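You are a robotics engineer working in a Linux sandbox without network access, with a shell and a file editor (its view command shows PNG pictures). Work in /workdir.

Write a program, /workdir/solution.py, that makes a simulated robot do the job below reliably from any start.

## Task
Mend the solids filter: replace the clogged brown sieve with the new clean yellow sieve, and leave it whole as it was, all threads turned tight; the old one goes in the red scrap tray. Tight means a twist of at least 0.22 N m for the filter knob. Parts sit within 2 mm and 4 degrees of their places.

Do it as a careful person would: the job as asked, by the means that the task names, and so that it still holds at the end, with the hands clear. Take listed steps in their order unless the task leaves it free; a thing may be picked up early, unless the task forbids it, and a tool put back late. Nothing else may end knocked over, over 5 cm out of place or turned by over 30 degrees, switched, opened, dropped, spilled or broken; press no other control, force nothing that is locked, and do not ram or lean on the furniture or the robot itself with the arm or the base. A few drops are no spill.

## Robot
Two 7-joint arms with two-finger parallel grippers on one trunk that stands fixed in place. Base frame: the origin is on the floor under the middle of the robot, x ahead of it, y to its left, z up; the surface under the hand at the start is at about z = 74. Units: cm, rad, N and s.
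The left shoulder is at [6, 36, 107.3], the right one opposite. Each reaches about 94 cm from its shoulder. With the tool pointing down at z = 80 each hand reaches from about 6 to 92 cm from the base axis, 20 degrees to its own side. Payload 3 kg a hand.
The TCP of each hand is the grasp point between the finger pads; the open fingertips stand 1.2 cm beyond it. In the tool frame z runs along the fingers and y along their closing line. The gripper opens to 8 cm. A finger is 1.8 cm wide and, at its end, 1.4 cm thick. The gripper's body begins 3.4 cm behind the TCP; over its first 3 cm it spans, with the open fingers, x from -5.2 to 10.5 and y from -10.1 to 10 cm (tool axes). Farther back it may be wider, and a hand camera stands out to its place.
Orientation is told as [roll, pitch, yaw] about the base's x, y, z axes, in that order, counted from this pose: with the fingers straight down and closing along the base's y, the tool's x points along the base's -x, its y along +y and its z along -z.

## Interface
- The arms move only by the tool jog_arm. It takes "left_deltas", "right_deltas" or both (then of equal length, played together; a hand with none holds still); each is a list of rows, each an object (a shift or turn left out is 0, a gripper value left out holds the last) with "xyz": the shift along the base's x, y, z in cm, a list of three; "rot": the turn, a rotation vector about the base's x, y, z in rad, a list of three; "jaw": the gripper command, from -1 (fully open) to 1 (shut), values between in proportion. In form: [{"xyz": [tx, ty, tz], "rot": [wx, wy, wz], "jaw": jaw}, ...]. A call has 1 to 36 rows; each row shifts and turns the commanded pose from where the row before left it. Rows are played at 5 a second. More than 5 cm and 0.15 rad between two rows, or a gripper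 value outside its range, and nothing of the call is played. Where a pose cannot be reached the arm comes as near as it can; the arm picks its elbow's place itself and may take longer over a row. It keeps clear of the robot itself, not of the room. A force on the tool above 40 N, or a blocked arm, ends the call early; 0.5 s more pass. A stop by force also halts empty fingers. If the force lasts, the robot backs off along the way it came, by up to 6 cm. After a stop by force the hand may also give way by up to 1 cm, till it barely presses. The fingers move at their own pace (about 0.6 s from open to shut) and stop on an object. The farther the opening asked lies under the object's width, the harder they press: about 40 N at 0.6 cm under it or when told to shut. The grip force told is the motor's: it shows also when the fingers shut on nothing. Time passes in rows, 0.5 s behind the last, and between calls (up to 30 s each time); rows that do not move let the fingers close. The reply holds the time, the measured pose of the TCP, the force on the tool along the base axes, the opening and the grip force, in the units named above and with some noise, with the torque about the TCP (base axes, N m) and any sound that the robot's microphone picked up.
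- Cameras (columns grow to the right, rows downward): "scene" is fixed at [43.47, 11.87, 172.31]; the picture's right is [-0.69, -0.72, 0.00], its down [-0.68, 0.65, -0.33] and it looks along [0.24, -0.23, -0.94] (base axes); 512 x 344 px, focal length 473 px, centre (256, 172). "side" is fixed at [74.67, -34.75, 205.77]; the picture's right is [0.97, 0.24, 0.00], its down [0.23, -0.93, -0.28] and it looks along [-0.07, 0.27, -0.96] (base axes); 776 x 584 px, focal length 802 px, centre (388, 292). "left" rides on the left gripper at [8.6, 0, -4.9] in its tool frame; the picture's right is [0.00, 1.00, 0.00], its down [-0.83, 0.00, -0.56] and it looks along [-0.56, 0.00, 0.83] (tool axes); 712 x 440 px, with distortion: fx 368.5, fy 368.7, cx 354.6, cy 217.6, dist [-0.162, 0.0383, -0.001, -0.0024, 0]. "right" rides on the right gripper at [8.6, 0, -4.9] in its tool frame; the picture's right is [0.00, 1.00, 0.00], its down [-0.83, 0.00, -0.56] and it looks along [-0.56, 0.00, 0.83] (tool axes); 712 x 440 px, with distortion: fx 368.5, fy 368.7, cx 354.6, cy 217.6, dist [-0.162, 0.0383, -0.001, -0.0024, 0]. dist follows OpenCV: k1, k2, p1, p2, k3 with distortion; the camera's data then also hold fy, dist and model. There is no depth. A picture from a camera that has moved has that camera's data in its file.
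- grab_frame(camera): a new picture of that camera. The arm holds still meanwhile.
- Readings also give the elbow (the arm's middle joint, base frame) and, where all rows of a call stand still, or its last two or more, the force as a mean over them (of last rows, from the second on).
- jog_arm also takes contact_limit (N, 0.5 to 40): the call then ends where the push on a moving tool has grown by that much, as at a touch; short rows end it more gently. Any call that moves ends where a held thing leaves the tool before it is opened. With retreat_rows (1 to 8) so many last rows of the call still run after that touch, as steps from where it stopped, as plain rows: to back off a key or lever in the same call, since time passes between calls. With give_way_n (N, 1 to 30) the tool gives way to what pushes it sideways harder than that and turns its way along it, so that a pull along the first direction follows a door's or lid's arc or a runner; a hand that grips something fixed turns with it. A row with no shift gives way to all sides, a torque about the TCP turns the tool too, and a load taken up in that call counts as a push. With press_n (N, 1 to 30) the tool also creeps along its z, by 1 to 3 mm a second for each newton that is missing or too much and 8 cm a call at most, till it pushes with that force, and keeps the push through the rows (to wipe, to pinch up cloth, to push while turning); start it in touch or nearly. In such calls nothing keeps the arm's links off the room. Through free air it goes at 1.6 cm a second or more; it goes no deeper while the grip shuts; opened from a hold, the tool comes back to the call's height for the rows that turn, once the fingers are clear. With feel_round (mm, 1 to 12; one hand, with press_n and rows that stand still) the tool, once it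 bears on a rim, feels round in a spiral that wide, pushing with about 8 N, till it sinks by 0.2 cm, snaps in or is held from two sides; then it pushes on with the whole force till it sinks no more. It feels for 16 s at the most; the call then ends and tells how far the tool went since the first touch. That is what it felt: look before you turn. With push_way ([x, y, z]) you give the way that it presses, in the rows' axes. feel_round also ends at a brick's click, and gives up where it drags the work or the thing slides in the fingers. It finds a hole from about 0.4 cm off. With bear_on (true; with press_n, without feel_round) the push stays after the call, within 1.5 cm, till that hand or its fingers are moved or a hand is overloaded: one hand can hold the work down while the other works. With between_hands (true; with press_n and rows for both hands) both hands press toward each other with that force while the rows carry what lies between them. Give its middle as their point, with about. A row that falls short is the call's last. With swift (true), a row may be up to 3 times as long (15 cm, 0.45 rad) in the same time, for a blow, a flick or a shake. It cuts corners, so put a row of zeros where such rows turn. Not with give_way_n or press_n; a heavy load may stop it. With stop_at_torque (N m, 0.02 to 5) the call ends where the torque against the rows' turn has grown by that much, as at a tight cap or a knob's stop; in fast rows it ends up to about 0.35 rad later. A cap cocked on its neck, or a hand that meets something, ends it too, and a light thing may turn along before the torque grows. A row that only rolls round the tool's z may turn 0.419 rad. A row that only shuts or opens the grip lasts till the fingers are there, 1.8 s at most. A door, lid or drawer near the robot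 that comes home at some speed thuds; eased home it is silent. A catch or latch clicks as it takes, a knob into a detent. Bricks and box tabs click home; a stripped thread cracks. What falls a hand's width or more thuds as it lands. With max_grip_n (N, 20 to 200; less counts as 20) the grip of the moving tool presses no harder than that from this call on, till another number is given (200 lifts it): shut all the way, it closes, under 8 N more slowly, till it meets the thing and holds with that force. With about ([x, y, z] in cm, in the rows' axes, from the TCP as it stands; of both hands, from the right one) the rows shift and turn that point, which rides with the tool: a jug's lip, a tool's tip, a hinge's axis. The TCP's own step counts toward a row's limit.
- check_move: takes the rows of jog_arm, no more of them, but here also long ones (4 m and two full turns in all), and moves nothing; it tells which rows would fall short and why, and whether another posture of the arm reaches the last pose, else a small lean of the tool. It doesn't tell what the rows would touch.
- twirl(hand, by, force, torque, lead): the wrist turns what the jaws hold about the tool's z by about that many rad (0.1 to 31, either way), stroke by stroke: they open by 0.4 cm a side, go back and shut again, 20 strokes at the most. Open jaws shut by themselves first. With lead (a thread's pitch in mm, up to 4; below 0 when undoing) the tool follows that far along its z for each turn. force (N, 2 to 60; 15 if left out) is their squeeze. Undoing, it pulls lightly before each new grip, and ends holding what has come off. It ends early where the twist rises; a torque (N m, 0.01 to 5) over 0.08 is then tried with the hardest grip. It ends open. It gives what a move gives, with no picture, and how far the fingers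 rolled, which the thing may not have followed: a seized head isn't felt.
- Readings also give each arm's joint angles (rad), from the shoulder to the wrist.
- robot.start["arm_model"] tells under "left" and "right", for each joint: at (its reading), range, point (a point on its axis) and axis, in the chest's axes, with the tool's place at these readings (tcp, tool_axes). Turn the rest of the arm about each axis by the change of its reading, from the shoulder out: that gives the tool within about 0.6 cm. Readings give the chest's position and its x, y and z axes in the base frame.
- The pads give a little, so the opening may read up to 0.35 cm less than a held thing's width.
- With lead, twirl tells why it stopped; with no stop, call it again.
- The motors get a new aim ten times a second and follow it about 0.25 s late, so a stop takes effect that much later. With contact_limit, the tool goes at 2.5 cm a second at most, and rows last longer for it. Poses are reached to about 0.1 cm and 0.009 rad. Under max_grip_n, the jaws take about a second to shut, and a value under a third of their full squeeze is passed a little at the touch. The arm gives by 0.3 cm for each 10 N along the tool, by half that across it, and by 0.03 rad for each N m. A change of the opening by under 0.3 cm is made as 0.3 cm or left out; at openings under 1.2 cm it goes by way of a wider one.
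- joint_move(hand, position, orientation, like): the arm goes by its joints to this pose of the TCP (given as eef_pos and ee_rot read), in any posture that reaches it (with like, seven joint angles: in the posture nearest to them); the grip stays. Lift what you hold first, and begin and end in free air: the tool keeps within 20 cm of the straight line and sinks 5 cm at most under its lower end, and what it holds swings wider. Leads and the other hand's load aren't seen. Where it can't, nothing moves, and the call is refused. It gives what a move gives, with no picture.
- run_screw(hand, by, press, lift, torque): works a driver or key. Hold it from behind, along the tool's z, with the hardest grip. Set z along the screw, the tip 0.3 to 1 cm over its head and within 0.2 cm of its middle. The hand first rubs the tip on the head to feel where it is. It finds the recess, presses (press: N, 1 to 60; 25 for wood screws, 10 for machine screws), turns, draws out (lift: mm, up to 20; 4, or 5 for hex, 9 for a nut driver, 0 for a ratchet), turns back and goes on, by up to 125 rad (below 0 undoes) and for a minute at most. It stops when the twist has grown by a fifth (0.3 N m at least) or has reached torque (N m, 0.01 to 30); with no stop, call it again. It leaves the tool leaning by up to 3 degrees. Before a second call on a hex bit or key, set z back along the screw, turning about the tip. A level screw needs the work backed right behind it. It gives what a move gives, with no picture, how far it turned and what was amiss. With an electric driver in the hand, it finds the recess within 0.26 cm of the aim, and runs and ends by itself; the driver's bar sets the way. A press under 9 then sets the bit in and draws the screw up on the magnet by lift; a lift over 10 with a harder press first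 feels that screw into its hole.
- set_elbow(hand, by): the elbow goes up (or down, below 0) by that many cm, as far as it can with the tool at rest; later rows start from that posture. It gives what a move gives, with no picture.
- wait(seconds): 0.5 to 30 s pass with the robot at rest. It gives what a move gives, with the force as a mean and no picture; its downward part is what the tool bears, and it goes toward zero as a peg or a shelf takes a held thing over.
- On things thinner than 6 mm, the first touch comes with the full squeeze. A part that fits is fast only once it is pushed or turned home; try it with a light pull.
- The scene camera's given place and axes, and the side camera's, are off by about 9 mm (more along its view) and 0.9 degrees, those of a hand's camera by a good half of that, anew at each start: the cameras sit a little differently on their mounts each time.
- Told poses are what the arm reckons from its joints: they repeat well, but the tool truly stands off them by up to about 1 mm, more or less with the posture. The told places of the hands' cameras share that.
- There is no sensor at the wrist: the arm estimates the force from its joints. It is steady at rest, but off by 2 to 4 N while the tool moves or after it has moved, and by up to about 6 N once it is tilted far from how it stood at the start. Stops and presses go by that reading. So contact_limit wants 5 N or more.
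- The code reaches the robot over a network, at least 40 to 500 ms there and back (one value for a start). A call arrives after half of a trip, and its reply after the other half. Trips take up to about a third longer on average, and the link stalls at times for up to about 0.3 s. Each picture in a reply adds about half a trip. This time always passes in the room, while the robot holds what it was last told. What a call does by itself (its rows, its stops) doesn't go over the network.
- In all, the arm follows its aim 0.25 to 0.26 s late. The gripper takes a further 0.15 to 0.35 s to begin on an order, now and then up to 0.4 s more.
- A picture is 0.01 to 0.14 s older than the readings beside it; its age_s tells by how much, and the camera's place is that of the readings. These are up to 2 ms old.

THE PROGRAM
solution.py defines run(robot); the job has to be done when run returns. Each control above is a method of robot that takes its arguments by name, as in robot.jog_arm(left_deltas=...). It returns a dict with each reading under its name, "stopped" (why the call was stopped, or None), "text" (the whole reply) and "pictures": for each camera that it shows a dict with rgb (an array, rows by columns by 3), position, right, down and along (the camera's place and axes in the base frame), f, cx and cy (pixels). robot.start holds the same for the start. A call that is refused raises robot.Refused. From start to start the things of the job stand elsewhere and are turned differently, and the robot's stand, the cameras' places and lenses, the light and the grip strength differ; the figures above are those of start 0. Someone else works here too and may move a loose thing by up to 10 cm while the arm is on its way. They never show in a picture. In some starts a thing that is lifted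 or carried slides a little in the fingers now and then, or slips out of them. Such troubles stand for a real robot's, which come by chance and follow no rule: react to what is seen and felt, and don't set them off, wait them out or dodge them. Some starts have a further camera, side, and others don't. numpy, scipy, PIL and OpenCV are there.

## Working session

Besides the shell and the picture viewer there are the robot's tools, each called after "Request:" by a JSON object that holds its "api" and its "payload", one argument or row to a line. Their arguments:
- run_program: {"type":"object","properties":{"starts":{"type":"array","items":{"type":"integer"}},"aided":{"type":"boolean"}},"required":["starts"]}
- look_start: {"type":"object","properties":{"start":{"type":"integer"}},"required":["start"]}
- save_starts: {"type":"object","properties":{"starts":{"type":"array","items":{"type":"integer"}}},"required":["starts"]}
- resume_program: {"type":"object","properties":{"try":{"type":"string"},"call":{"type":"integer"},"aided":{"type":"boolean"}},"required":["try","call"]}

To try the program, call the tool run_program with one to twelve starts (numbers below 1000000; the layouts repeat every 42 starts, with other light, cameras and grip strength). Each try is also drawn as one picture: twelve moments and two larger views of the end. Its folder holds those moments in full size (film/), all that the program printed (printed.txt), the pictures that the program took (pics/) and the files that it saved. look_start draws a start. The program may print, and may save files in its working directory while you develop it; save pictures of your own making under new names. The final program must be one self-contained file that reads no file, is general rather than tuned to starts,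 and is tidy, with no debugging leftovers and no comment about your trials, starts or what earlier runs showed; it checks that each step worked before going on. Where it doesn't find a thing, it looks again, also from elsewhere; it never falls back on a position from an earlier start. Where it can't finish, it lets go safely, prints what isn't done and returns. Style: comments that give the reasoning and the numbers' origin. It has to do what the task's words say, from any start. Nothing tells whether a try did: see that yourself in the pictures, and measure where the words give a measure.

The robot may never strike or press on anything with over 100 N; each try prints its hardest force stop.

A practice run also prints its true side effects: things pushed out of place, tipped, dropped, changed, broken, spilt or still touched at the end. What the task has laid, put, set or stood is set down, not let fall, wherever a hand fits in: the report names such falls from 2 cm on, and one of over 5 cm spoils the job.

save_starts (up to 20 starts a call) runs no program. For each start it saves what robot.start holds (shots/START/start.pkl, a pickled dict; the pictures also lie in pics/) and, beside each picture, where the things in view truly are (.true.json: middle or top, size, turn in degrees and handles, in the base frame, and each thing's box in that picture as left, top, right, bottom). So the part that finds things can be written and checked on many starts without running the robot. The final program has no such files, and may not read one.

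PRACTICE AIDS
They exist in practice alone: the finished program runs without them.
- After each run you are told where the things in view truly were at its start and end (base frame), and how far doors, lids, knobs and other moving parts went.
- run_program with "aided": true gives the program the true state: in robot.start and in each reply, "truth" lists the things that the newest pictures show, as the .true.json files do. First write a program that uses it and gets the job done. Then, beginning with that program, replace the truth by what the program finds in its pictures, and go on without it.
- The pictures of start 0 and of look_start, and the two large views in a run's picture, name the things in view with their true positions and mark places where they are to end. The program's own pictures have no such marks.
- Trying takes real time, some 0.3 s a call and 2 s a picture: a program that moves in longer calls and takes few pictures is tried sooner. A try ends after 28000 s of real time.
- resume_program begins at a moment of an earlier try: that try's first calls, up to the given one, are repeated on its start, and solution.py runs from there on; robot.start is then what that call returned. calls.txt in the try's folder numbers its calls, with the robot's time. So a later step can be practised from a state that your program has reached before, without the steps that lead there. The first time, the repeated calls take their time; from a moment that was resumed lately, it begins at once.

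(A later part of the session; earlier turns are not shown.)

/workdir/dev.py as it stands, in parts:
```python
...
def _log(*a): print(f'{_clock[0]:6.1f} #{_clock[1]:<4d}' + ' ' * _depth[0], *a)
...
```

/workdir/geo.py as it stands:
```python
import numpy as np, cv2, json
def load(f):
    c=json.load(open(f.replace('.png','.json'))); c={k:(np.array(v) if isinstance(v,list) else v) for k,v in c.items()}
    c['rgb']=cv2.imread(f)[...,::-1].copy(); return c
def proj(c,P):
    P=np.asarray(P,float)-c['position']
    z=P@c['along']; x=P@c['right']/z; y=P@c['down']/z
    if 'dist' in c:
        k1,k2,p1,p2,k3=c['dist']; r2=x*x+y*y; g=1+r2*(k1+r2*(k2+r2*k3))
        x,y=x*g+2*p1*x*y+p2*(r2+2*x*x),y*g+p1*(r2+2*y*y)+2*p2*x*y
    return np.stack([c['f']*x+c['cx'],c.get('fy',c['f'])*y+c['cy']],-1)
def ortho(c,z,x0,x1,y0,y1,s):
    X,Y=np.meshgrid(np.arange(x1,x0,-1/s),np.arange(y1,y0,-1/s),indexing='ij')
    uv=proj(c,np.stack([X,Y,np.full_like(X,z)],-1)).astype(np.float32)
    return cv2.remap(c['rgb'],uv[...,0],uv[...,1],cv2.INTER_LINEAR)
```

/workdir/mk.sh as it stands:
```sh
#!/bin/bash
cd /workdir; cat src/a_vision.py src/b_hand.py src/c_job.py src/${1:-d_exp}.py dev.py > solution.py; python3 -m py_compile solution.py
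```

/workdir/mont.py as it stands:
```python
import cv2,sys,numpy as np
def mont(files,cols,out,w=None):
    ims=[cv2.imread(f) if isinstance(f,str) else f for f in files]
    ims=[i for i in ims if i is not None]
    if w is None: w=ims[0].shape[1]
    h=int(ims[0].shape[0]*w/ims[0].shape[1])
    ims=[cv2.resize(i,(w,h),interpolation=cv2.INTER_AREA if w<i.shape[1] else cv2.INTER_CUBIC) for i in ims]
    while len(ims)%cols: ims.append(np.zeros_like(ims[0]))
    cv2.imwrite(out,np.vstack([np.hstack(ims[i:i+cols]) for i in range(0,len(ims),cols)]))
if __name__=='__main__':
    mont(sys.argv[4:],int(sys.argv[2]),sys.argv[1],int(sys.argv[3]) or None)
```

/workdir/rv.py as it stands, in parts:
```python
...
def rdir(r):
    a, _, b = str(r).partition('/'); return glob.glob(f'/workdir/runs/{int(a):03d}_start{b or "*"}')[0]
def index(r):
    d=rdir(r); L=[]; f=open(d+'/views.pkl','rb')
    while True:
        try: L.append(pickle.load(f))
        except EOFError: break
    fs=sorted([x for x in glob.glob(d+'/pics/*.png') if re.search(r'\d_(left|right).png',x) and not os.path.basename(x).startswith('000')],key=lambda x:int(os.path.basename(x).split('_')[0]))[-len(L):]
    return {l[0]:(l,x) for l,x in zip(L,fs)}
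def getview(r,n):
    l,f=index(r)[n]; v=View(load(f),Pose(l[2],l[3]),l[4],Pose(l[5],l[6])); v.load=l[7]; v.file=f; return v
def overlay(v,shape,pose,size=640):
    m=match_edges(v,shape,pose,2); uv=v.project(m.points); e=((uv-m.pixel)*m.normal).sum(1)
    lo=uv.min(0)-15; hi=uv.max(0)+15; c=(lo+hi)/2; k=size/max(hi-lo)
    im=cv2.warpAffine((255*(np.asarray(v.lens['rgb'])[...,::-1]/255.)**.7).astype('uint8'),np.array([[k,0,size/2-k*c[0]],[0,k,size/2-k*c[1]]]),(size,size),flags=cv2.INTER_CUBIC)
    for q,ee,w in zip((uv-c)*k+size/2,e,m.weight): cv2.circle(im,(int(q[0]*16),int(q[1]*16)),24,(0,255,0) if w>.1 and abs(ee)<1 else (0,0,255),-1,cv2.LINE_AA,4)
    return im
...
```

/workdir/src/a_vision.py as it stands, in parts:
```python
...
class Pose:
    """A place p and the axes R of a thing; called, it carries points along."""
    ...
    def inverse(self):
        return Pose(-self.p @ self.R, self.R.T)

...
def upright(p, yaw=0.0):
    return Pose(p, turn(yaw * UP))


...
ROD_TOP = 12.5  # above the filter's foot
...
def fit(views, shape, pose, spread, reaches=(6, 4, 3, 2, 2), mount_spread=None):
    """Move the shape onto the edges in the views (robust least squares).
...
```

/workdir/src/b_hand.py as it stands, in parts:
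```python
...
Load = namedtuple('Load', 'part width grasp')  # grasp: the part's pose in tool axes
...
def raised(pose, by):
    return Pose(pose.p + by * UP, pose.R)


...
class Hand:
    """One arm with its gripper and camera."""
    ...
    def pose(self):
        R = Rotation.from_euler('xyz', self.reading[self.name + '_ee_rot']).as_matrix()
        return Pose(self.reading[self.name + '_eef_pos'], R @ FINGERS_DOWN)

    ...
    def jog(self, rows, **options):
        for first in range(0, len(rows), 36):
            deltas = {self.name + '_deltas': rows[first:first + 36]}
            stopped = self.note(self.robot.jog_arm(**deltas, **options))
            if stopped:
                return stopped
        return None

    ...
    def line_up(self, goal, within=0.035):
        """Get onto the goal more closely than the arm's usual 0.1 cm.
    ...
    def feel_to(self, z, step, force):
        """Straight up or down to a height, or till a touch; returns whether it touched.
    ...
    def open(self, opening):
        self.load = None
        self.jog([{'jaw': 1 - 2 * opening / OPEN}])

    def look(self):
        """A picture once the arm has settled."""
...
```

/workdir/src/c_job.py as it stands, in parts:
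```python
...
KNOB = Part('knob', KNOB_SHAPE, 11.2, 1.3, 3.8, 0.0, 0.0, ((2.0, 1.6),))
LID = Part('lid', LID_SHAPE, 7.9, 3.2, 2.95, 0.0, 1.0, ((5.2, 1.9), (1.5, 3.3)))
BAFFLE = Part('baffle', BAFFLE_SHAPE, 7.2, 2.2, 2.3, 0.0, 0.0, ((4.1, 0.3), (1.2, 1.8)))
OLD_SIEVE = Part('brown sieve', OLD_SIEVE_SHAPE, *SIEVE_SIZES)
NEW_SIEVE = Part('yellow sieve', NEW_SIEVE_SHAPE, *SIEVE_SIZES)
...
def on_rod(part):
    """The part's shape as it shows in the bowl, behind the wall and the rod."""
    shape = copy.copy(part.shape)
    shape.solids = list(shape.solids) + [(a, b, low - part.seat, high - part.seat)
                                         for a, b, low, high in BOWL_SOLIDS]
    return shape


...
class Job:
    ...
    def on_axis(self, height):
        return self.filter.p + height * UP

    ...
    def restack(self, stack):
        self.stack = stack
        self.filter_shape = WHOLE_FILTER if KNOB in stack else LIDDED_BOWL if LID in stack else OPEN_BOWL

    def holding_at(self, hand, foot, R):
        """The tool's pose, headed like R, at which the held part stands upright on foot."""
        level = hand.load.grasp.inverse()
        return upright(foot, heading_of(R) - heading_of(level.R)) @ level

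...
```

Request:
{"api": "resume_program", "payload": {
  "try": "013_start3",
  "call": 331,
  "aided": true
}}

```text
start 3: the program ran to its end; ended at 774 s after 58 calls; force stops 0; side effects: none; picture: runs/016_start3/film.png
truly, at the start (base frame, cm): clean yellow sieve middle [74.3, 4.9, 77.4], turned -147.0 degrees; blue baffle middle [78.1, -11.5, 83.1], turned -90.0 degrees; clear filter lid middle [78.1, -11.5, 84.5], turned -90.0 degrees; filter knob middle [78.1, -11.5, 87.0], turned -90.0 degrees; clogged brown sieve middle [78.1, -11.5, 79.8], turned -90.0 degrees; filter scrap top [75.6, -35.0, 75.4], turned -90.0 degrees; red scrap tray middle [75.6, -35.0, 76.5], turned -90.0 degrees
truly, at the end (base frame, cm): clean yellow sieve middle [78.0, -11.5, 79.8], turned -157.0 degrees; blue baffle middle [78.1, -11.5, 83.1], turned -90.0 degrees; clear filter lid middle [78.1, -11.5, 84.5], turned -90.0 degrees; filter knob middle [78.1, -11.5, 87.0], turned 158.0 degrees; clogged brown sieve middle [76.0, -35.0, 77.8], turned -111.0 degrees; filter scrap top [75.6, -35.0, 75.4], turned -90.0 degrees; solids filter bowl middle [78.1, -11.5, 81.2], turned -90.0 degrees; work board middle [81.1, -11.5, 74.8], turned -90.0 degrees; red scrap tray middle [75.6, -35.0, 76.5], turned -90.0 degrees; leaflet middle [108.1, -11.5, 87.3], turned -90.0 degrees; waiting room door middle [-0.1, 58.2, 104.2], turned to 0.0 degrees (shut 0.0, open 100.0)
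truly, parts that move: waiting room door turns from 0 (shut) to 100 (open) degrees: 0 at the start, 0 to 0 on the way, 0 at the end
RUE solids filter bowl [78.1, -11.5, 81.2] -91.0 0
 713.8 #43   search view43 knob [ 78.11 -11.5   86.14] 0.50 0.30 -> <[ 78.12 -11.5   86.15] y0.462 t0.000> s0.85 
 727.1 #44   !! twirl ['fingers rolled: 0.017', 'strokes: 2', 'stopped: the twist at the wrist rose to the torque asked for']
 727.1 #44   tq 0.4 | at [78.04, -11.56, 87.2] [-0.002, 0.0, 0.827] F[0.2, 2.6, -1.7] T[-0.35, 0.0, -0.12] w5.71
 728.2 #46      TRUE blue baffle [78.0, -11.5, 83.1] -90.0 0
 728.2 #46      TRUE filter knob [78.1, -11.5, 87.0] 161.0 0
 728.2 #46      TRUE solids filter bowl [78.1, -11.5, 81.2] -90.0 0
 728.2 #46   search view46 knob [ 78.11 -11.5   86.14] 0.50 0.30 -> <[ 78.08 -11.5   86.18] y0.454 t0.000> s0.88 
 741.2 #47   !! twirl ['fingers rolled: 0.017', 'strokes: 2', 'stopped: the twist at the wrist rose to the torque asked for']
 741.2 #47   tq 0.4 | at [78.06, -11.57, 87.2] [0.002, 0.0, 0.829] F[0.5, 1.1, -1.3] T[-0.13, 0.02, -0.22] w5.71
 742.3 #49      TRUE blue baffle [78.1, -11.5, 83.1] -91.0 0
 742.3 #49      TRUE filter knob [78.1, -11.5, 87.0] 160.0 0
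 742.3 #49      TRUE solids filter bowl [78.1, -11.5, 81.2] -91.0 0
 742.3 #49   search view49 knob [ 78.11 -11.5   86.14] 0.50 0.30 -> <[ 78.11 -11.53  86.18] y0.439 t0.000> s0.86 
 755.8 #50   !! twirl ['fingers rolled: 0.017', 'strokes: 2', 'stopped: the twist at the wrist rose to the torque asked for']
 755.8 #50   tq 0.5 | at [78.06, -11.56, 87.23] [-0.002, -0.002, 0.772] F[-1.0, 0.2, -1.0] T[-0.09, -0.07, 0.01] w5.64
 756.9 #52      TRUE blue baffle [78.0, -11.4, 83.1] -90.0 0
 756.9 #52      TRUE clear filter lid [78.1, -11.4, 84.5] -89.0 0
 756.9 #52      TRUE filter knob [78.0, -11.4, 87.0] 159.0 0
 756.9 #52      TRUE solids filter bowl [78.0, -11.4, 81.2] -90.0 0
 756.9 #52   search view52 knob [ 78.11 -11.5   86.14] 0.50 0.30 -> <[ 78.05 -11.48  86.18] y0.419 t0.000> s0.87 
 769.9 #53   !! twirl ['fingers rolled: 0.017', 'strokes: 2', 'stopped: the twist at the wrist rose to the torque asked for']
 769.9 #53   tq 0.6 | at [78.08, -11.53, 87.23] [0.0, -0.002, 0.63] F[0.1, 1.8, -0.2] T[-0.09, -0.09, -0.04] w5.69
 771.0 #55      TRUE blue baffle [78.1, -11.5, 83.1] -90.0 0
 771.0 #55      TRUE clear filter lid [78.1, -11.5, 84.5] -90.0 0
 771.0 #55      TRUE filter knob [78.1, -11.5, 87.0] 158.0 0
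 771.0 #55      TRUE solids filter bowl [78.1, -11.5, 81.2] -90.0 0
 771.0 #55   search view55 knob [ 78.11 -11.5   86.14] 0.50 0.30 -> <[ 78.11 -11.51  86.17] y0.395 t0.000> s0.86 
real s 573 sim s 773.7
```

```bash
cd /workdir && cut -c1-200 runs/016_start3/printed.txt | grep -v "TRUE [cbrw]" | grep -v -e line_up -e ' shut ' -e ' roll ' -e feel_to | head -130
```

```text
 443.4 #3        TRUE filter knob [78.1, -11.5, 89.2] 167.0 1
 443.4 #3        TRUE solids filter bowl [78.1, -11.5, 81.2] -89.0 0
 443.4 #3    see_past_load right -> view3 grasp [ 0.186 -0.     1.176] part <[ 78.05 -11.52  88.49] y0.041 t0.007> up [-0.005 -0.005] s0.98
 449.2 #8    foot touch (0, 0) <[ 78.06 -11.49  87.41] y0.049 t0.004>
 451.0 #9    foot press <[ 78.08 -11.54  86.97] y0.049 t0.003> | at [78.26, -11.53, 88.15] [-0.004, -0.009, 0.004] F[-2.2, 0.0, 5.7] T[-0.04, 0.05, 0.03] w3.65
 452.9 #10   foot turn <[ 78.08 -11.52  86.94] y-0.653 t0.002> | at [78.22, -11.63, 88.12] [-0.003, -0.009, -0.698] F[-1.7, 1.3, 3.7] T[-0.41, 0.08, -0.25] w3.65
 454.0 #12      TRUE filter knob [78.1, -11.5, 87.7] 118.0 0
 456.8 #13   foot back <[ 78.14 -11.51  86.96] y0.745 t0.001> | at [78.27, -11.39, 88.14] [-0.004, -0.011, 0.7] F[-3.1, 0.2, 7.1] T[-0.29, -0.01, -0.17] w3.65
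 460.1 #15   foot pull <[ 78.1 -11.5  87.1] y0.747 t0.003> | at [78.23, -11.38, 88.28] [-0.004, -0.009, 0.702] F[-0.9, -0.2, -0.6] T[-0.04, -0.17, -0.15] w3.65
 461.2 #17      TRUE filter knob [78.1, -11.5, 87.9] -162.0 0
 539.1 #23   !! twirl ['fingers rolled: 17.453', 'strokes: 7']
 539.1 #23   tq 0.15 | at [78.09, -11.5, 87.66] [-0.005, -0.005, -1.758] F[-2.6, 0.7, -2.4] T[-0.01, -0.3, -0.08] w5.76
 540.2 #25      TRUE filter knob [78.1, -11.5, 87.4] -79.0 0
 540.2 #25      TRUE solids filter bowl [78.1, -11.5, 81.2] -90.0 0
 608.2 #26   !! twirl ['fingers rolled: 15.708', 'strokes: 6']
 608.2 #26   tq 0.15 | at [77.97, -11.52, 87.35] [0.0, 0.0, -1.773] F[0.1, -0.7, -1.5] T[-0.12, -0.14, -0.28] w5.66
 609.3 #28      TRUE filter knob [78.1, -11.5, 87.1] 101.0 0
 654.8 #29   !! twirl ['fingers rolled: 4.555', 'strokes: 4', 'stopped: the twist at the wrist rose to the torque asked for']
 654.8 #29   tq 0.15 | at [78.04, -11.61, 87.19] [0.0, 0.005, 1.175] F[-0.2, 1.7, -1.8] T[-0.17, -0.06, -0.23] w5.59
 656.0 #31      TRUE filter knob [78.1, -11.5, 87.0] 179.0 0
 669.4 #32   !! twirl ['fingers rolled: 0.035', 'strokes: 2', 'stopped: the twist at the wrist rose to the torque asked for']
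 669.4 #32   tq 0.2 | at [78.05, -11.57, 87.18] [0.0, 0.005, 1.084] F[0.6, 4.1, -1.9] T[-0.5, -0.18, -0.09] w5.71
 670.5 #34      TRUE filter knob [78.1, -11.5, 87.0] 174.0 0
 670.5 #34   search view34 knob [ 78.11 -11.5   86.14] 0.50 0.30 -> <[ 78.09 -11.51  86.15] y0.166 t0.000> s0.81 
 683.8 #35   !! twirl ['fingers rolled: 0.017', 'strokes: 2', 'stopped: the twist at the wrist rose to the torque asked for']
 683.8 #35   tq 0.25 | at [78.05, -11.57, 87.17] [0.0, 0.005, 1.03] F[0.4, 1.0, -4.5] T[-0.1, -0.1, -0.09] w5.71
 684.9 #37      TRUE filter knob [78.1, -11.5, 87.0] 171.0 0
 684.9 #37      TRUE solids filter bowl [78.1, -11.5, 81.2] -89.0 0
 684.9 #37   search view37 knob [ 78.11 -11.5   86.14] 0.50 0.30 -> <[ 78.11 -11.49  86.15] y0.100 t0.000> s0.82 
 698.4 #38   !! twirl ['fingers rolled: 0.035', 'strokes: 2', 'stopped: the twist at the wrist rose to the torque asked for']
 698.4 #38   tq 0.3 | at [78.04, -11.58, 87.17] [0.001, 0.003, 0.922] F[-0.8, -0.5, -1.9] T[-0.07, -0.15, -0.09] w5.71
 699.5 #40      TRUE filter knob [78.1, -11.5, 87.0] 164.0 0
 699.5 #40   search view40 knob [ 78.11 -11.5   86.14] 0.50 0.30 -> <[ 78.11 -11.5   86.16] y-0.011 t0.000> s0.84 
 712.6 #41   !! twirl ['fingers rolled: 0.035', 'strokes: 2', 'stopped: the twist at the wrist rose to the torque asked for']
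 712.6 #41   tq 0.35 | at [78.03, -11.58, 87.19] [0.002, 0.002, 0.838] F[-0.6, -0.2, -2.0] T[-0.15, -0.24, 0.11] w5.71
 713.8 #43      TRUE filter knob [78.1, -11.5, 87.0] 162.0 0
 713.8 #43      TRUE solids filter bowl [78.1, -11.5, 81.2] -91.0 0
 713.8 #43   search view43 knob [ 78.11 -11.5   86.14] 0.50 0.30 -> <[ 78.12 -11.5   86.15] y0.462 t0.000> s0.85 
 727.1 #44   !! twirl ['fingers rolled: 0.017', 'strokes: 2', 'stopped: the twist at the wrist rose to the torque asked for']
 727.1 #44   tq 0.4 | at [78.04, -11.56, 87.2] [-0.002, 0.0, 0.827] F[0.2, 2.6, -1.7] T[-0.35, 0.0, -0.12] w5.71
 728.2 #46      TRUE filter knob [78.1, -11.5, 87.0] 161.0 0
 728.2 #46      TRUE solids filter bowl [78.1, -11.5, 81.2] -90.0 0
 728.2 #46   search view46 knob [ 78.11 -11.5   86.14] 0.50 0.30 -> <[ 78.08 -11.5   86.18] y0.454 t0.000> s0.88 
 741.2 #47   !! twirl ['fingers rolled: 0.017', 'strokes: 2', 'stopped: the twist at the wrist rose to the torque asked for']
 741.2 #47   tq 0.4 | at [78.06, -11.57, 87.2] [0.002, 0.0, 0.829] F[0.5, 1.1, -1.3] T[-0.13, 0.02, -0.22] w5.71
 742.3 #49      TRUE filter knob [78.1, -11.5, 87.0] 160.0 0
 742.3 #49      TRUE solids filter bowl [78.1, -11.5, 81.2] -91.0 0
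 742.3 #49   search view49 knob [ 78.11 -11.5   86.14] 0.50 0.30 -> <[ 78.11 -11.53  86.18] y0.439 t0.000> s0.86 
 755.8 #50   !! twirl ['fingers rolled: 0.017', 'strokes: 2', 'stopped: the twist at the wrist rose to the torque asked for']
 755.8 #50   tq 0.5 | at [78.06, -11.56, 87.23] [-0.002, -0.002, 0.772] F[-1.0, 0.2, -1.0] T[-0.09, -0.07, 0.01] w5.64
 756.9 #52      TRUE filter knob [78.0, -11.4, 87.0] 159.0 0
 756.9 #52      TRUE solids filter bowl [78.0, -11.4, 81.2] -90.0 0
 756.9 #52   search view52 knob [ 78.11 -11.5   86.14] 0.50 0.30 -> <[ 78.05 -11.48  86.18] y0.419 t0.000> s0.87 
 769.9 #53   !! twirl ['fingers rolled: 0.017', 'strokes: 2', 'stopped: the twist at the wrist rose to the torque asked for']
 769.9 #53   tq 0.6 | at [78.08, -11.53, 87.23] [0.0, -0.002, 0.63] F[0.1, 1.8, -0.2] T[-0.09, -0.09, -0.04] w5.69
 771.0 #55      TRUE filter knob [78.1, -11.5, 87.0] 158.0 0
 771.0 #55      TRUE solids filter bowl [78.1, -11.5, 81.2] -90.0 0
 771.0 #55   search view55 knob [ 78.11 -11.5   86.14] 0.50 0.30 -> <[ 78.11 -11.51  86.17] y0.395 t0.000> s0.86 
real s 573 sim s 773.7
```

```bash
cd /workdir && sed -i "s|^def rdir(r):.*|def rdir(r):\n    a, _, b = str(r).partition('/'); return glob.glob(f'/workdir/runs/{int(a):03d}_start{b or \"*\"}')[0]|" rv.py && cat > t13.py <<'E'
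from rv import *
ims=[]
for r,n,part,p in [('13/3',239,NEW_SIEVE,(78.05,-11.44,77.34)),('13/3',162,OLD_SIEVE,(78.06,-11.56,77.36)),('13/3',312,LID,(78.12,-11.52,82.84))]:
    v=getview(r,n); sh=on_rod(part)
    f=fit([v],sh,Pose(p),(0.05,0.05,0.05,0,0,0),(3,2,2)); print(f.pose.p,f.support)
    ims.append(overlay(v,sh,f.pose))
mont(ims,3,'v/a.png',640)
E
OMP_NUM_THREADS=1 python3 t13.py
```

```text
[ 77.99  -11.456  77.329] 0.40606060606060607
[ 78.06  -11.564  77.34 ] 0.7529411764705882
[ 78.097 -11.516  82.848] 0.656
```

View /workdir/v/a.png

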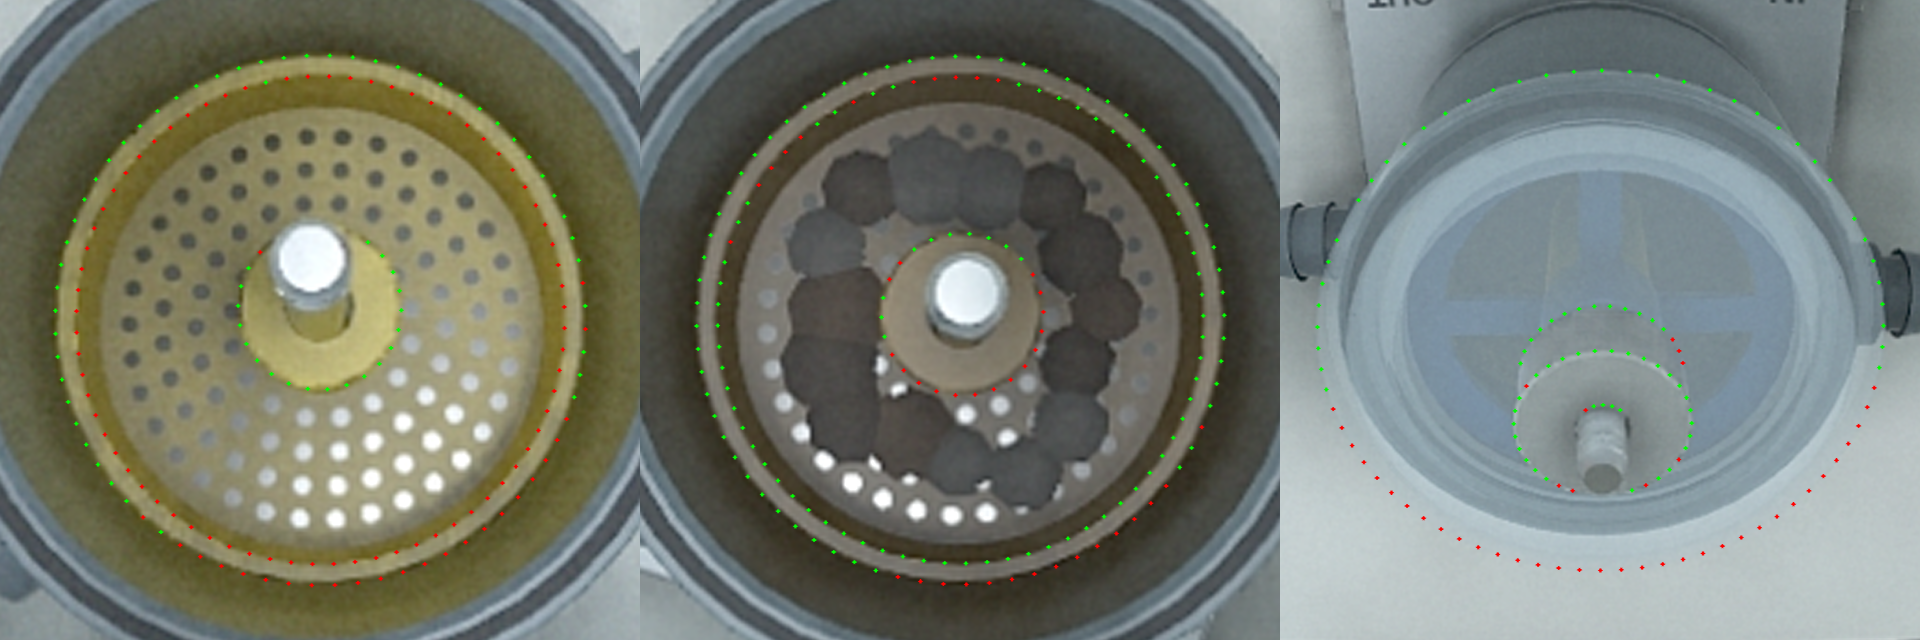

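```bash
cd /workdir && cat > t13.py <<'E'
from rv import *
ims=[]
P={p.name:p for p in (KNOB,LID,BAFFLE,OLD_SIEVE,NEW_SIEVE)}
for r,n in [('13/3',121),('13/3',299),('13/3',302),('13/3',148),('13/3',264),('13/3',267)]:
    v=getview(r,n); sh=P[v.load[0]].shape; pose=v.tool@Pose(v.load[1],v.load[2])
    out=[]
    pose=upright(pose.p,pose.yaw)
    for t in (0,0.01,0.03,0.2):
        f=fit([v],sh,pose,(0.3,0.3,0.3,t,t,0.3*bool(sh.period)),(9,6,4,3,2,2)); out.append(f); print(r,n,t,f.pose.p,f.pose.R[:2,2],round(f.support,2))
    ims.append(overlay(v,sh,out[0].pose))
mont(ims,3,'v/a.png',640)
E
OMP_NUM_THREADS=1 python3 t13.py
```

```text
13/3 121 0 [ 56.238 -23.503  91.826] [0. 0.] 0.72
13/3 121 0.01 [ 56.231 -23.503  91.826] [0.002 0.001] 0.75
13/3 121 0.03 [ 56.225 -23.502  91.827] [0.004 0.001] 0.76
13/3 121 0.2 [ 56.224 -23.502  91.827] [0.004 0.001] 0.78
13/3 299 0 [ 78.032 -11.553  94.17 ] [0. 0.] 0.48
13/3 299 0.01 [ 78.003 -11.539  94.172] [ 0.009 -0.005] 0.47
13/3 299 0.03 [ 77.93  -11.524  94.196] [ 0.028 -0.009] 0.6
13/3 299 0.2 [ 77.925 -11.522  94.197] [ 0.029 -0.01 ] 0.58
13/3 302 0 [ 78.112 -11.557  88.477] [0. 0.] 0.62
13/3 302 0.01 [ 78.127 -11.565  88.474] [-0.004  0.003] 0.67
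13/3 302 0.03 [ 78.132 -11.565  88.473] [-0.005  0.004] 0.67
13/3 302 0.2 [ 78.133 -11.565  88.473] [-0.005  0.004] 0.67
13/3 148 0 [56.153  0.459 92.741] [0. 0.] 0.57
13/3 148 0.01 [56.167  0.458 92.74 ] [ 0.01  -0.002] 0.7
13/3 148 0.03 [56.165  0.458 92.74 ] [ 0.013 -0.003] 0.69
13/3 148 0.2 [56.164  0.458 92.739] [ 0.013 -0.003] 0.69
13/3 264 0 [ 77.873 -11.436  95.098] [0. 0.] 0.59
13/3 264 0.01 [ 77.874 -11.438  95.094] [0.008 0.005] 0.67
13/3 264 0.03 [ 77.872 -11.439  95.095] [0.009 0.006] 0.68
13/3 264 0.2 [ 77.872 -11.439  95.095] [0.01  0.007] 0.67
13/3 267 0 [ 78.119 -11.504  88.463] [0. 0.] 0.66
13/3 267 0.01 [ 78.119 -11.503  88.463] [-0.001 -0.001] 0.66
13/3 267 0.03 [ 78.119 -11.502  88.463] [-0.001 -0.002] 0.66
13/3 267 0.2 [ 78.118 -11.503  88.463] [-0.001 -0.002] 0.66
```

View /workdir/v/a.png

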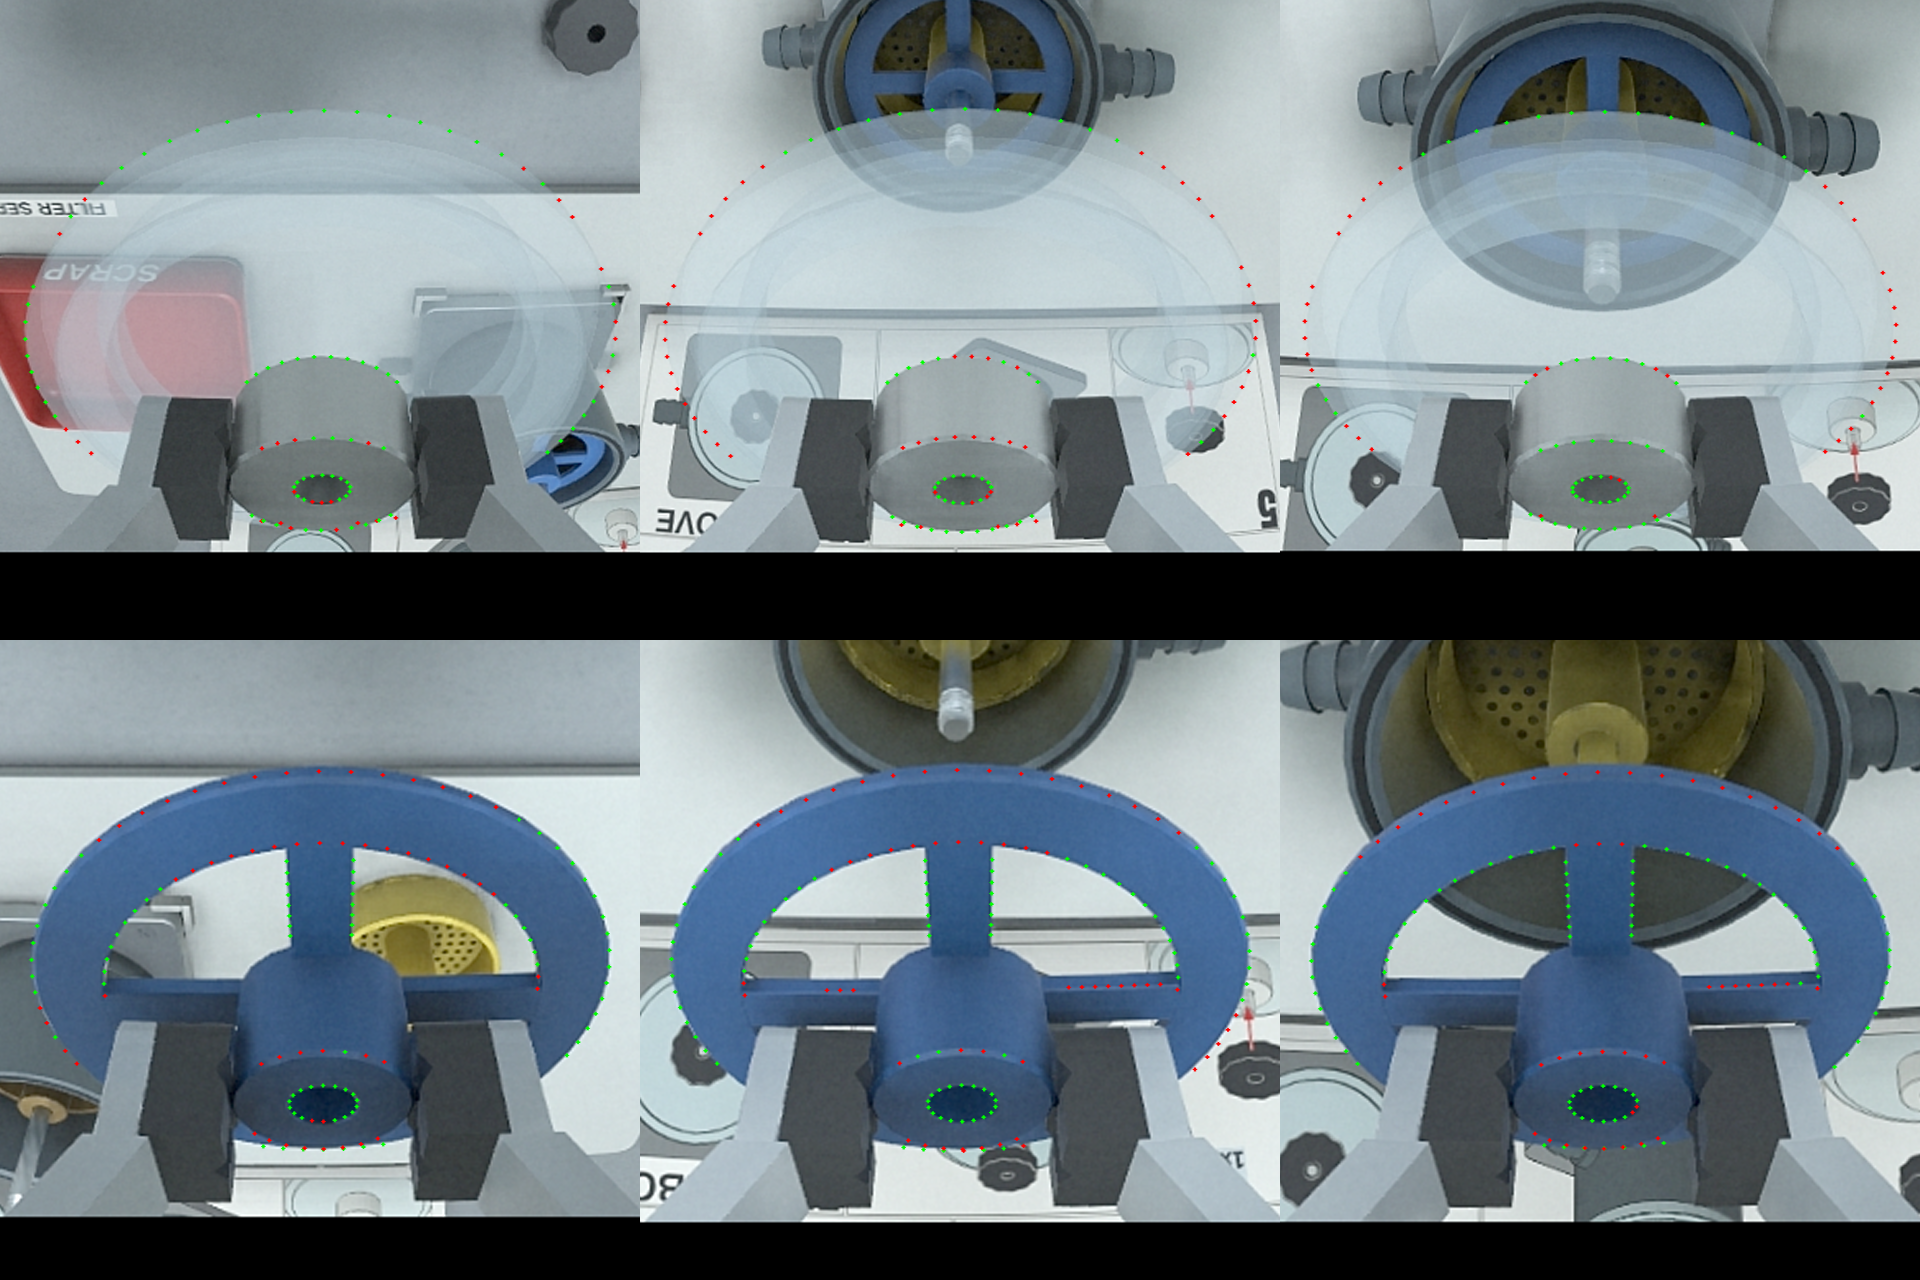

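```bash
cd /workdir && cat > mkres.py <<'E'
"""mkres.py run call partname 'filter xyz' stack -> head of an experiment that resumes there"""
import sys,pickle,numpy as np
from rv import *
def head(r,n,fp,stack):
    l,f=index(r)[n]; s=int(rdir(r).split('start')[1]); st=pickle.load(open(f'/workdir/shots/{s%42}/start.pkl','rb'))
    name=l[1]; a=st['arm_model'][name]
    class Rb: start=st
    h=Hand(Rb,name); L=lambda v: np.asarray(v).tolist()
    part={'lid':'LID','baffle':'BAFFLE','knob':'KNOB','yellow sieve':'NEW_SIEVE','brown sieve':'OLD_SIEVE'}[l[7][0]]
    return f'''

def run(robot):
    J = Job.__new__(Job)
    h = Hand.__new__(Hand); h.robot, h.name, h.reading = robot, '{name}', robot.start
    h.shoulder = np.array({L(h.shoulder)}); h.wrist_range = np.array({L(h.wrist_range)}); h.wrist_sense = {h.wrist_sense}
    h.mount = Pose({L(l[5])}, np.array({L(l[6])})); h.told_axes = np.array({L(h.told_axes)})
    h.load = Load({part}, h.opening, Pose({L(l[7][1])}, np.array({L(l[7][2])})))
    J.filter = Pose({fp}); J.places = {{}}; J.home_yaw = {{}}; J.restack({stack})
'''
E
python3 - <<'E'
import sys; sys.path.insert(0,'/workdir')
from mkres import *
body='''    part = h.load.part; R = h.pose.R
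    now = h.pose @ h.load.grasp
    h.load = h.load._replace(grasp=h.pose.inverse() @ upright(now.p, now.yaw))
    v = h.look(); f = fit([v], part.shape, v.tool @ h.load.grasp, (0.3, 0.3, 0.3, 0, 0, 0), (9, 6, 4, 3, 2, 2))
    h.load = h.load._replace(grasp=v.tool.inverse() @ f.pose); _log('grasp', h.load.grasp.p, f.support)
    entry = ROD_TOP - part.mouth
    for off in [(0,0),(0.1,0),(-0.1,0),(0,0.1),(0,-0.1),(0.2,0),(-0.2,0),(0,0.2),(0,-0.2),(0.3,0),(0,0.3)]:
        goal = J.holding_at(h, J.on_axis(entry) + (*off, 0), R)
        h.line_up(raised(goal, 0.4))
        d = (h.pose.p - goal.p)[:2] + off
        h.feel_to(goal.p[2] - 0.9, 0.1, 6)
        msg = f'RES {off} {d} touch {h.pose.p[2] - goal.p[2]:.2f}'
        if h.pose.p[2] > goal.p[2] - 0.7:
            h.jog([{}] * 4, press_n=5, push_way=[0, 0, -1])
            msg += f' press {(h.pose.p - goal.p + (*off, 0)).round(2)}'
        if h.pose.p[2] > goal.p[2] - 0.7:
            h.jog([{}] * 3, press_n=6, feel_round=3, push_way=[0, 0, -1])
            msg += f' round {(h.pose.p - goal.p + (*off, 0)).round(2)}'
        _log(msg)
        h.feel_to(goal.p[2] + 0.6, 0.3, 12)
        h.look()
'''
open('/workdir/src/d_body.txt','w').write(body)
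open('/workdir/src/d_exp.py','w').write(head('13/3',299,(78.1,-11.52,74.94),'[NEW_SIEVE,BAFFLE]')+body)
E
./mk.sh
```

```text
(no output)
```

Request:
{"api": "resume_program", "payload": {
  "try": "013_start3",
  "call": 299,
  "aided": true
}}

```text
start 3: the program ran to its end; ended at 543 s after 99 calls; force stops 0; side effects: filter lid is still touched; picture: runs/017_start3/film.png
truly, at the start (base frame, cm): clean yellow sieve middle [74.3, 4.9, 77.4], turned -147.0 degrees; blue baffle middle [78.1, -11.5, 83.1], turned -90.0 degrees; clear filter lid middle [78.1, -11.5, 84.5], turned -90.0 degrees; filter knob middle [78.1, -11.5, 87.0], turned -90.0 degrees; clogged brown sieve middle [78.1, -11.5, 79.8], turned -90.0 degrees; filter scrap top [75.6, -35.0, 75.4], turned -90.0 degrees; red scrap tray middle [75.6, -35.0, 76.5], turned -90.0 degrees
truly, at the end (base frame, cm): clean yellow sieve middle [78.1, -11.5, 79.8], turned -156.0 degrees; blue baffle middle [78.1, -11.4, 83.1], turned -89.0 degrees; clear filter lid middle [78.0, -11.5, 88.6], turned -89.0 degrees; filter knob middle [56.2, -11.5, 74.8], turned 168.0 degrees; clogged brown sieve middle [76.0, -35.0, 77.8], turned -111.0 degrees; filter scrap top [75.6, -35.0, 75.4], turned -90.0 degrees; solids filter bowl middle [78.1, -11.5, 81.2], turned -89.0 degrees; work board middle [81.1, -11.5, 74.8], turned -90.0 degrees; red scrap tray middle [75.6, -35.0, 76.5], turned -90.0 degrees; leaflet middle [108.1, -11.5, 87.3], turned -90.0 degrees; waiting room door middle [-0.1, 58.2, 104.2], turned to 0.0 degrees (shut 0.0, open 100.0)
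truly, parts that move: waiting room door turns from 0 (shut) to 100 (open) degrees: 0 at the start, 0 to 0 on the way, 0 at the end
2 -> False | at [78.12, -11.32, 90.16] [0.002, 0.005, 0.002] F[0.3, 0.7, -2.9] T[0.05, -0.09, -0.04] w2.95
 493.9 #70      TRUE clear filter lid [78.1, -11.3, 88.6] -89.0 0
 501.3 #77   line_up <[ 78.12 -11.72  90.01] y-0.759 t0.005> -> None | at [78.12, -11.71, 90.02] [0.008, 0.009, 0.002] F[1.7, 1.0, -3.3] T[-0.18, 0.06, -0.07] w2.95
 505.0 #78   feel_to 88.71 0.10 6 -> True | at [78.11, -11.64, 88.89] [0.008, 0.009, 0.002] F[0.1, 4.7, -2.7] T[-0.46, -0.15, -0.16] w2.95
 505.0 #78   RES (0, -0.2) [-0.001 -0.193] touch -0.72
 506.6 #79   feel_to 90.21 0.30 12 -> False | at [78.13, -11.7, 90.22] [0.008, 0.009, 0.002] F[-0.9, 2.3, -3.8] T[-0.25, -0.18, -0.24] w2.95
 507.7 #81      TRUE clear filter lid [78.1, -11.7, 88.7] -89.0 1
 509.8 #83   line_up <[ 78.42 -11.52  90.01] y-0.759 t0.005> -> None | at [78.43, -11.52, 90.02] [0.002, 0.005, 0.002] F[-1.1, 3.0, -1.2] T[-0.33, -0.18, -0.18] w2.95
 513.1 #84   feel_to 88.71 0.10 6 -> True | at [78.48, -11.51, 89.15] [0.002, 0.005, 0.002] F[-1.8, 2.3, 0.7] T[-0.21, -0.17, -0.09] w2.95
 519.9 #86   !! jog_arm ['the right tool went since the first touch: [-0.33, 0.03, -3.13]', 'stopped in row 3 (right hand): it sank and bears again, or is held from two sides; the commanded pose is now the measured one']
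 519.9 #86   RES (0.3, 0) [ 0.309 -0.003] touch -0.46 press [ 0.36  0.01 -0.46] round [ 0.02  0.04 -3.56]
 523.3 #87   feel_to 90.21 0.30 12 -> False | at [78.18, -11.49, 90.26] [-0.002, -0.011, 0.002] F[-1.1, 1.3, -3.0] T[-0.34, -0.27, -0.07] w2.95
 524.5 #89      TRUE blue baffle [78.1, -11.4, 83.1] -89.0 0
 524.5 #89      TRUE clear filter lid [78.2, -11.5, 88.7] -89.0 0
 528.6 #93   line_up <[ 78.12 -11.22  90.01] y-0.759 t0.005> -> None | at [78.15, -11.2, 90.05] [0.004, 0.002, 0.0] F[-0.5, 2.6, -2.5] T[-0.36, -0.13, -0.26] w2.95
 532.1 #94   feel_to 88.71 0.10 6 -> True | at [78.13, -11.36, 89.01] [0.002, 0.002, 0.0] F[1.3, 0.6, -1.1] T[-0.39, -0.13, -0.17] w2.95
 537.8 #96   !! jog_arm ['the right tool went since the first touch: [-0.08, -0.15, -2.86]', 'stopped in row 3 (right hand): it sank and bears again, or is held from two sides; the commanded pose is now the measured one']
 537.8 #96   RES (0, 0.3) [0.029 0.317] touch -0.60 press [ 0.03  0.12 -0.65] round [-0.07 -0.02 -3.53]
 541.2 #97   feel_to 90.21 0.30 12 -> False | at [78.04, -11.53, 90.15] [0.024, -0.018, 0.009] F[0.1, 2.4, -3.5] T[-0.18, 0.01, -0.19] w2.95
 542.4 #99      TRUE clear filter lid [78.0, -11.5, 88.6] -89.0 1
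real s 189 sim s 542.4
```

```bash
cd /workdir && grep -e RES -e '!!' -e grasp -e "TRUE solids" -e Error runs/017_start3/printed.txt | cut -c1-220
python3 - <<'E'
import sys; sys.path.insert(0,'/workdir')
from mkres import *
open('/workdir/src/d_exp.py','w').write(head('13/3',227,(78.06,-11.43,74.94),'[]')+open('/workdir/src/d_body.txt').read())
E
./mk.sh
```

```text
 405.7 #2       TRUE solids filter bowl [78.1, -11.5, 81.2] -89.0 0
 405.7 #2    grasp [ 0.005 -0.01   3.166] 0.4803921568627451
 412.8 #6    RES (0, 0) [-0.031 -0.003] touch -0.95
 426.3 #17   RES (0.1, 0) [0.099 0.027] touch -0.96
 434.6 #23   RES (-0.1, 0) [-0.091 -0.003] touch -0.85
 443.8 #30   RES (0, 0.1) [-0.021  0.107] touch -0.87
 455.9 #40   RES (0, -0.1) [ 0.019 -0.103] touch -0.84
 464.6 #46   RES (0.2, 0) [ 0.219 -0.003] touch -0.62 press [ 0.1   0.02 -1.29]
 479.7 #58   RES (-0.2, 0) [-0.241  0.007] touch -0.61 press [-0.15 -0.01 -1.18]
 491.0 #67   RES (0, 0.2) [0.009 0.207] touch -0.92
 505.0 #78   RES (0, -0.2) [-0.001 -0.193] touch -0.72
 519.9 #86   !! jog_arm ['the right tool went since the first touch: [-0.33, 0.03, -3.13]', 'stopped in row 3 (right hand): it sank and bears again, or is held from two sides; the commanded pose is now the measured one']
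 519.9 #86   RES (0.3, 0) [ 0.309 -0.003] touch -0.46 press [ 0.36  0.01 -0.46] round [ 0.02  0.04 -3.56]
 537.8 #96   !! jog_arm ['the right tool went since the first touch: [-0.08, -0.15, -2.86]', 'stopped in row 3 (right hand): it sank and bears again, or is held from two sides; the commanded pose is now the measured one'
 537.8 #96   RES (0, 0.3) [0.029 0.317] touch -0.60 press [ 0.03  0.12 -0.65] round [-0.07 -0.02 -3.53]
```

Request:
{"api": "resume_program", "payload": {
  "try": "013_start3",
  "call": 227,
  "aided": true
}}

```text
start 3: the program ran to its end; ended at 467 s after 101 calls; force stops 0; side effects: filter sieve is still touched; picture: runs/018_start3/film.png
truly, at the start (base frame, cm): clean yellow sieve middle [74.3, 4.9, 77.4], turned -147.0 degrees; blue baffle middle [78.1, -11.5, 83.1], turned -90.0 degrees; clear filter lid middle [78.1, -11.5, 84.5], turned -90.0 degrees; filter knob middle [78.1, -11.5, 87.0], turned -90.0 degrees; clogged brown sieve middle [78.1, -11.5, 79.8], turned -90.0 degrees; filter scrap top [75.6, -35.0, 75.4], turned -90.0 degrees; red scrap tray middle [75.6, -35.0, 76.5], turned -90.0 degrees
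truly, at the end (base frame, cm): clean yellow sieve middle [78.2, -11.5, 90.4], turned -147.0 degrees; blue baffle middle [56.1, 0.5, 74.9], turned -89.0 degrees; clear filter lid middle [56.1, -23.5, 75.6], turned -89.0 degrees; filter knob middle [56.2, -11.5, 74.8], turned 168.0 degrees; clogged brown sieve middle [76.0, -35.0, 77.8], turned -111.0 degrees; filter scrap top [75.6, -35.0, 75.4], turned -90.0 degrees; solids filter bowl middle [78.1, -11.5, 81.2], turned -89.0 degrees; work board middle [81.1, -11.5, 74.8], turned -90.0 degrees; red scrap tray middle [75.6, -35.0, 76.5], turned -90.0 degrees; leaflet middle [108.1, -11.5, 87.3], turned -90.0 degrees
truly, parts that move: waiting room door turns from 0 (shut) to 100 (open) degrees: 0 at the start, 0 to 0 on the way, 0 at the end
 0.2) [-0.002  0.197] touch -0.93
 396.6 #67   feel_to 93.12 0.30 12 -> False | at [77.86, -11.08, 93.05] [0.01, 0.572, 2.564] F[2.7, 0.3, -1.6] T[0.0, 0.15, -0.08] w1.99
 397.7 #69      TRUE clean yellow sieve [78.1, -11.4, 90.4] -149.0 2
 399.7 #71   line_up <[ 77.84 -11.48  92.92] y2.544 t0.575> -> None | at [77.82, -11.46, 92.93] [0.002, 0.576, 2.558] F[1.4, 0.4, 0.4] T[0.01, 0.23, 0.2] w1.99
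 402.7 #72   feel_to 91.62 0.10 6 -> True | at [77.88, -11.38, 92.38] [0.007, 0.571, 2.562] F[0.6, 3.1, 1.0] T[0.01, 0.19, -0.04] w1.99
 408.5 #74   !! jog_arm ['the left tool went since the first touch: [-0.08, 0.25, -3.14]', 'stopped in row 3 (left hand): it sank and bears again, or is held from two sides; the commanded pose is now the measured one']
 408.5 #74   RES (0, -0.2) [-0.022 -0.183] touch -0.14 press [ 0.02 -0.12 -0.13] round [-0.08  0.12 -3.26]
 411.7 #75   feel_to 93.12 0.30 12 -> False | at [77.82, -11.14, 93.25] [0.033, 0.611, 2.576] F[1.0, 0.2, -0.8] T[0.16, 0.04, -0.09] w1.99
 412.8 #77      TRUE clean yellow sieve [78.1, -11.5, 90.6] -148.0 3
 420.0 #84   line_up <[ 78.14 -11.28  92.92] y2.544 t0.575> -> None | at [78.21, -11.3, 92.91] [0.002, 0.576, 2.559] F[0.3, -0.8, 1.2] T[0.22, 0.12, 0.21] w1.99
 422.6 #85   feel_to 91.62 0.10 6 -> True | at [78.18, -11.29, 92.49] [0.002, 0.576, 2.559] F[0.4, -0.4, 2.5] T[0.13, 0.05, 0.35] w1.99
 433.4 #87   !! jog_arm ['the left tool went since the first touch: [-0.33, 0.0, -8.23]']
 433.4 #87   RES (0.3, 0) [ 0.368 -0.023] touch -0.03 press [ 0.34 -0.02 -0.03] round [ 0.04 -0.06 -8.26]
 440.1 #88   feel_to 93.12 0.30 12 -> False | at [77.89, -11.33, 93.32] [0.007, 0.585, 2.562] F[1.5, 0.9, 0.5] T[-0.07, 0.14, -0.07] w1.97
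 441.2 #90      TRUE clean yellow sieve [78.1, -11.6, 90.7] -148.0 1
 446.3 #95   line_up <[ 77.84 -10.98  92.92] y2.544 t0.575> -> None | at [77.84, -10.99, 92.94] [0.002, 0.576, 2.559] F[1.2, 1.0, -1.5] T[-0.13, -0.05, -0.17] w1.97
 448.9 #96   feel_to 91.62 0.10 6 -> True | at [77.83, -11.07, 92.39] [0.005, 0.581, 2.561] F[2.4, 0.2, 0.8] T[0.01, 0.14, 0.0] w1.97
 459.4 #98   !! jog_arm ['the left tool went since the first touch: [0.07, -0.34, -7.35]']
 459.4 #98   RES (0, 0.3) [-0.002  0.287] touch -0.13 press [-0.04  0.23 -0.1 ] round [ 0.03 -0.09 -7.44]
 465.4 #99   feel_to 93.12 0.30 12 -> False | at [77.94, -11.35, 93.0] [-0.025, 0.506, 2.545] F[1.2, 2.3, -2.0] T[-0.32, -0.14, -0.07] w1.99
 466.5 #101     TRUE clean yellow sieve [78.2, -11.5, 90.4] -147.0 2
real s 208 sim s 466.5
```

```bash
cd /workdir && grep -e RES -e '!!' -e grasp -e "TRUE solids" -e Error runs/018_start3/printed.txt | cut -c1-220
```

```text
 311.6 #2       TRUE solids filter bowl [78.1, -11.5, 81.2] -89.0 0
 311.6 #2    grasp [-2.538 -0.014  4.406] 0.868421052631579
 317.1 #5    RES (0, 0) [-0.032  0.007] touch -0.93
 327.4 #13   RES (0.1, 0) [0.118 0.027] touch -0.89
 336.6 #20   RES (-0.1, 0) [-0.072 -0.003] touch -0.89
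 347.9 #29   RES (0, 0.1) [0.018 0.087] touch -0.92
 355.3 #34   RES (0, -0.1) [-0.032 -0.103] touch -1.02
 369.1 #45   RES (0.2, 0) [0.168 0.047] touch -0.93
 382.4 #56   RES (-0.2, 0) [-0.192  0.067] touch -0.95
 394.7 #66   RES (0, 0.2) [-0.002  0.197] touch -0.93
 408.5 #74   !! jog_arm ['the left tool went since the first touch: [-0.08, 0.25, -3.14]', 'stopped in row 3 (left hand): it sank and bears again, or is held from two sides; the commanded pose is now the measured one']
 408.5 #74   RES (0, -0.2) [-0.022 -0.183] touch -0.14 press [ 0.02 -0.12 -0.13] round [-0.08  0.12 -3.26]
 433.4 #87   !! jog_arm ['the left tool went since the first touch: [-0.33, 0.0, -8.23]']
 433.4 #87   RES (0.3, 0) [ 0.368 -0.023] touch -0.03 press [ 0.34 -0.02 -0.03] round [ 0.04 -0.06 -8.26]
 459.4 #98   !! jog_arm ['the left tool went since the first touch: [0.07, -0.34, -7.35]']
 459.4 #98   RES (0, 0.3) [-0.002  0.287] touch -0.13 press [-0.04  0.23 -0.1 ] round [ 0.03 -0.09 -7.44]
```

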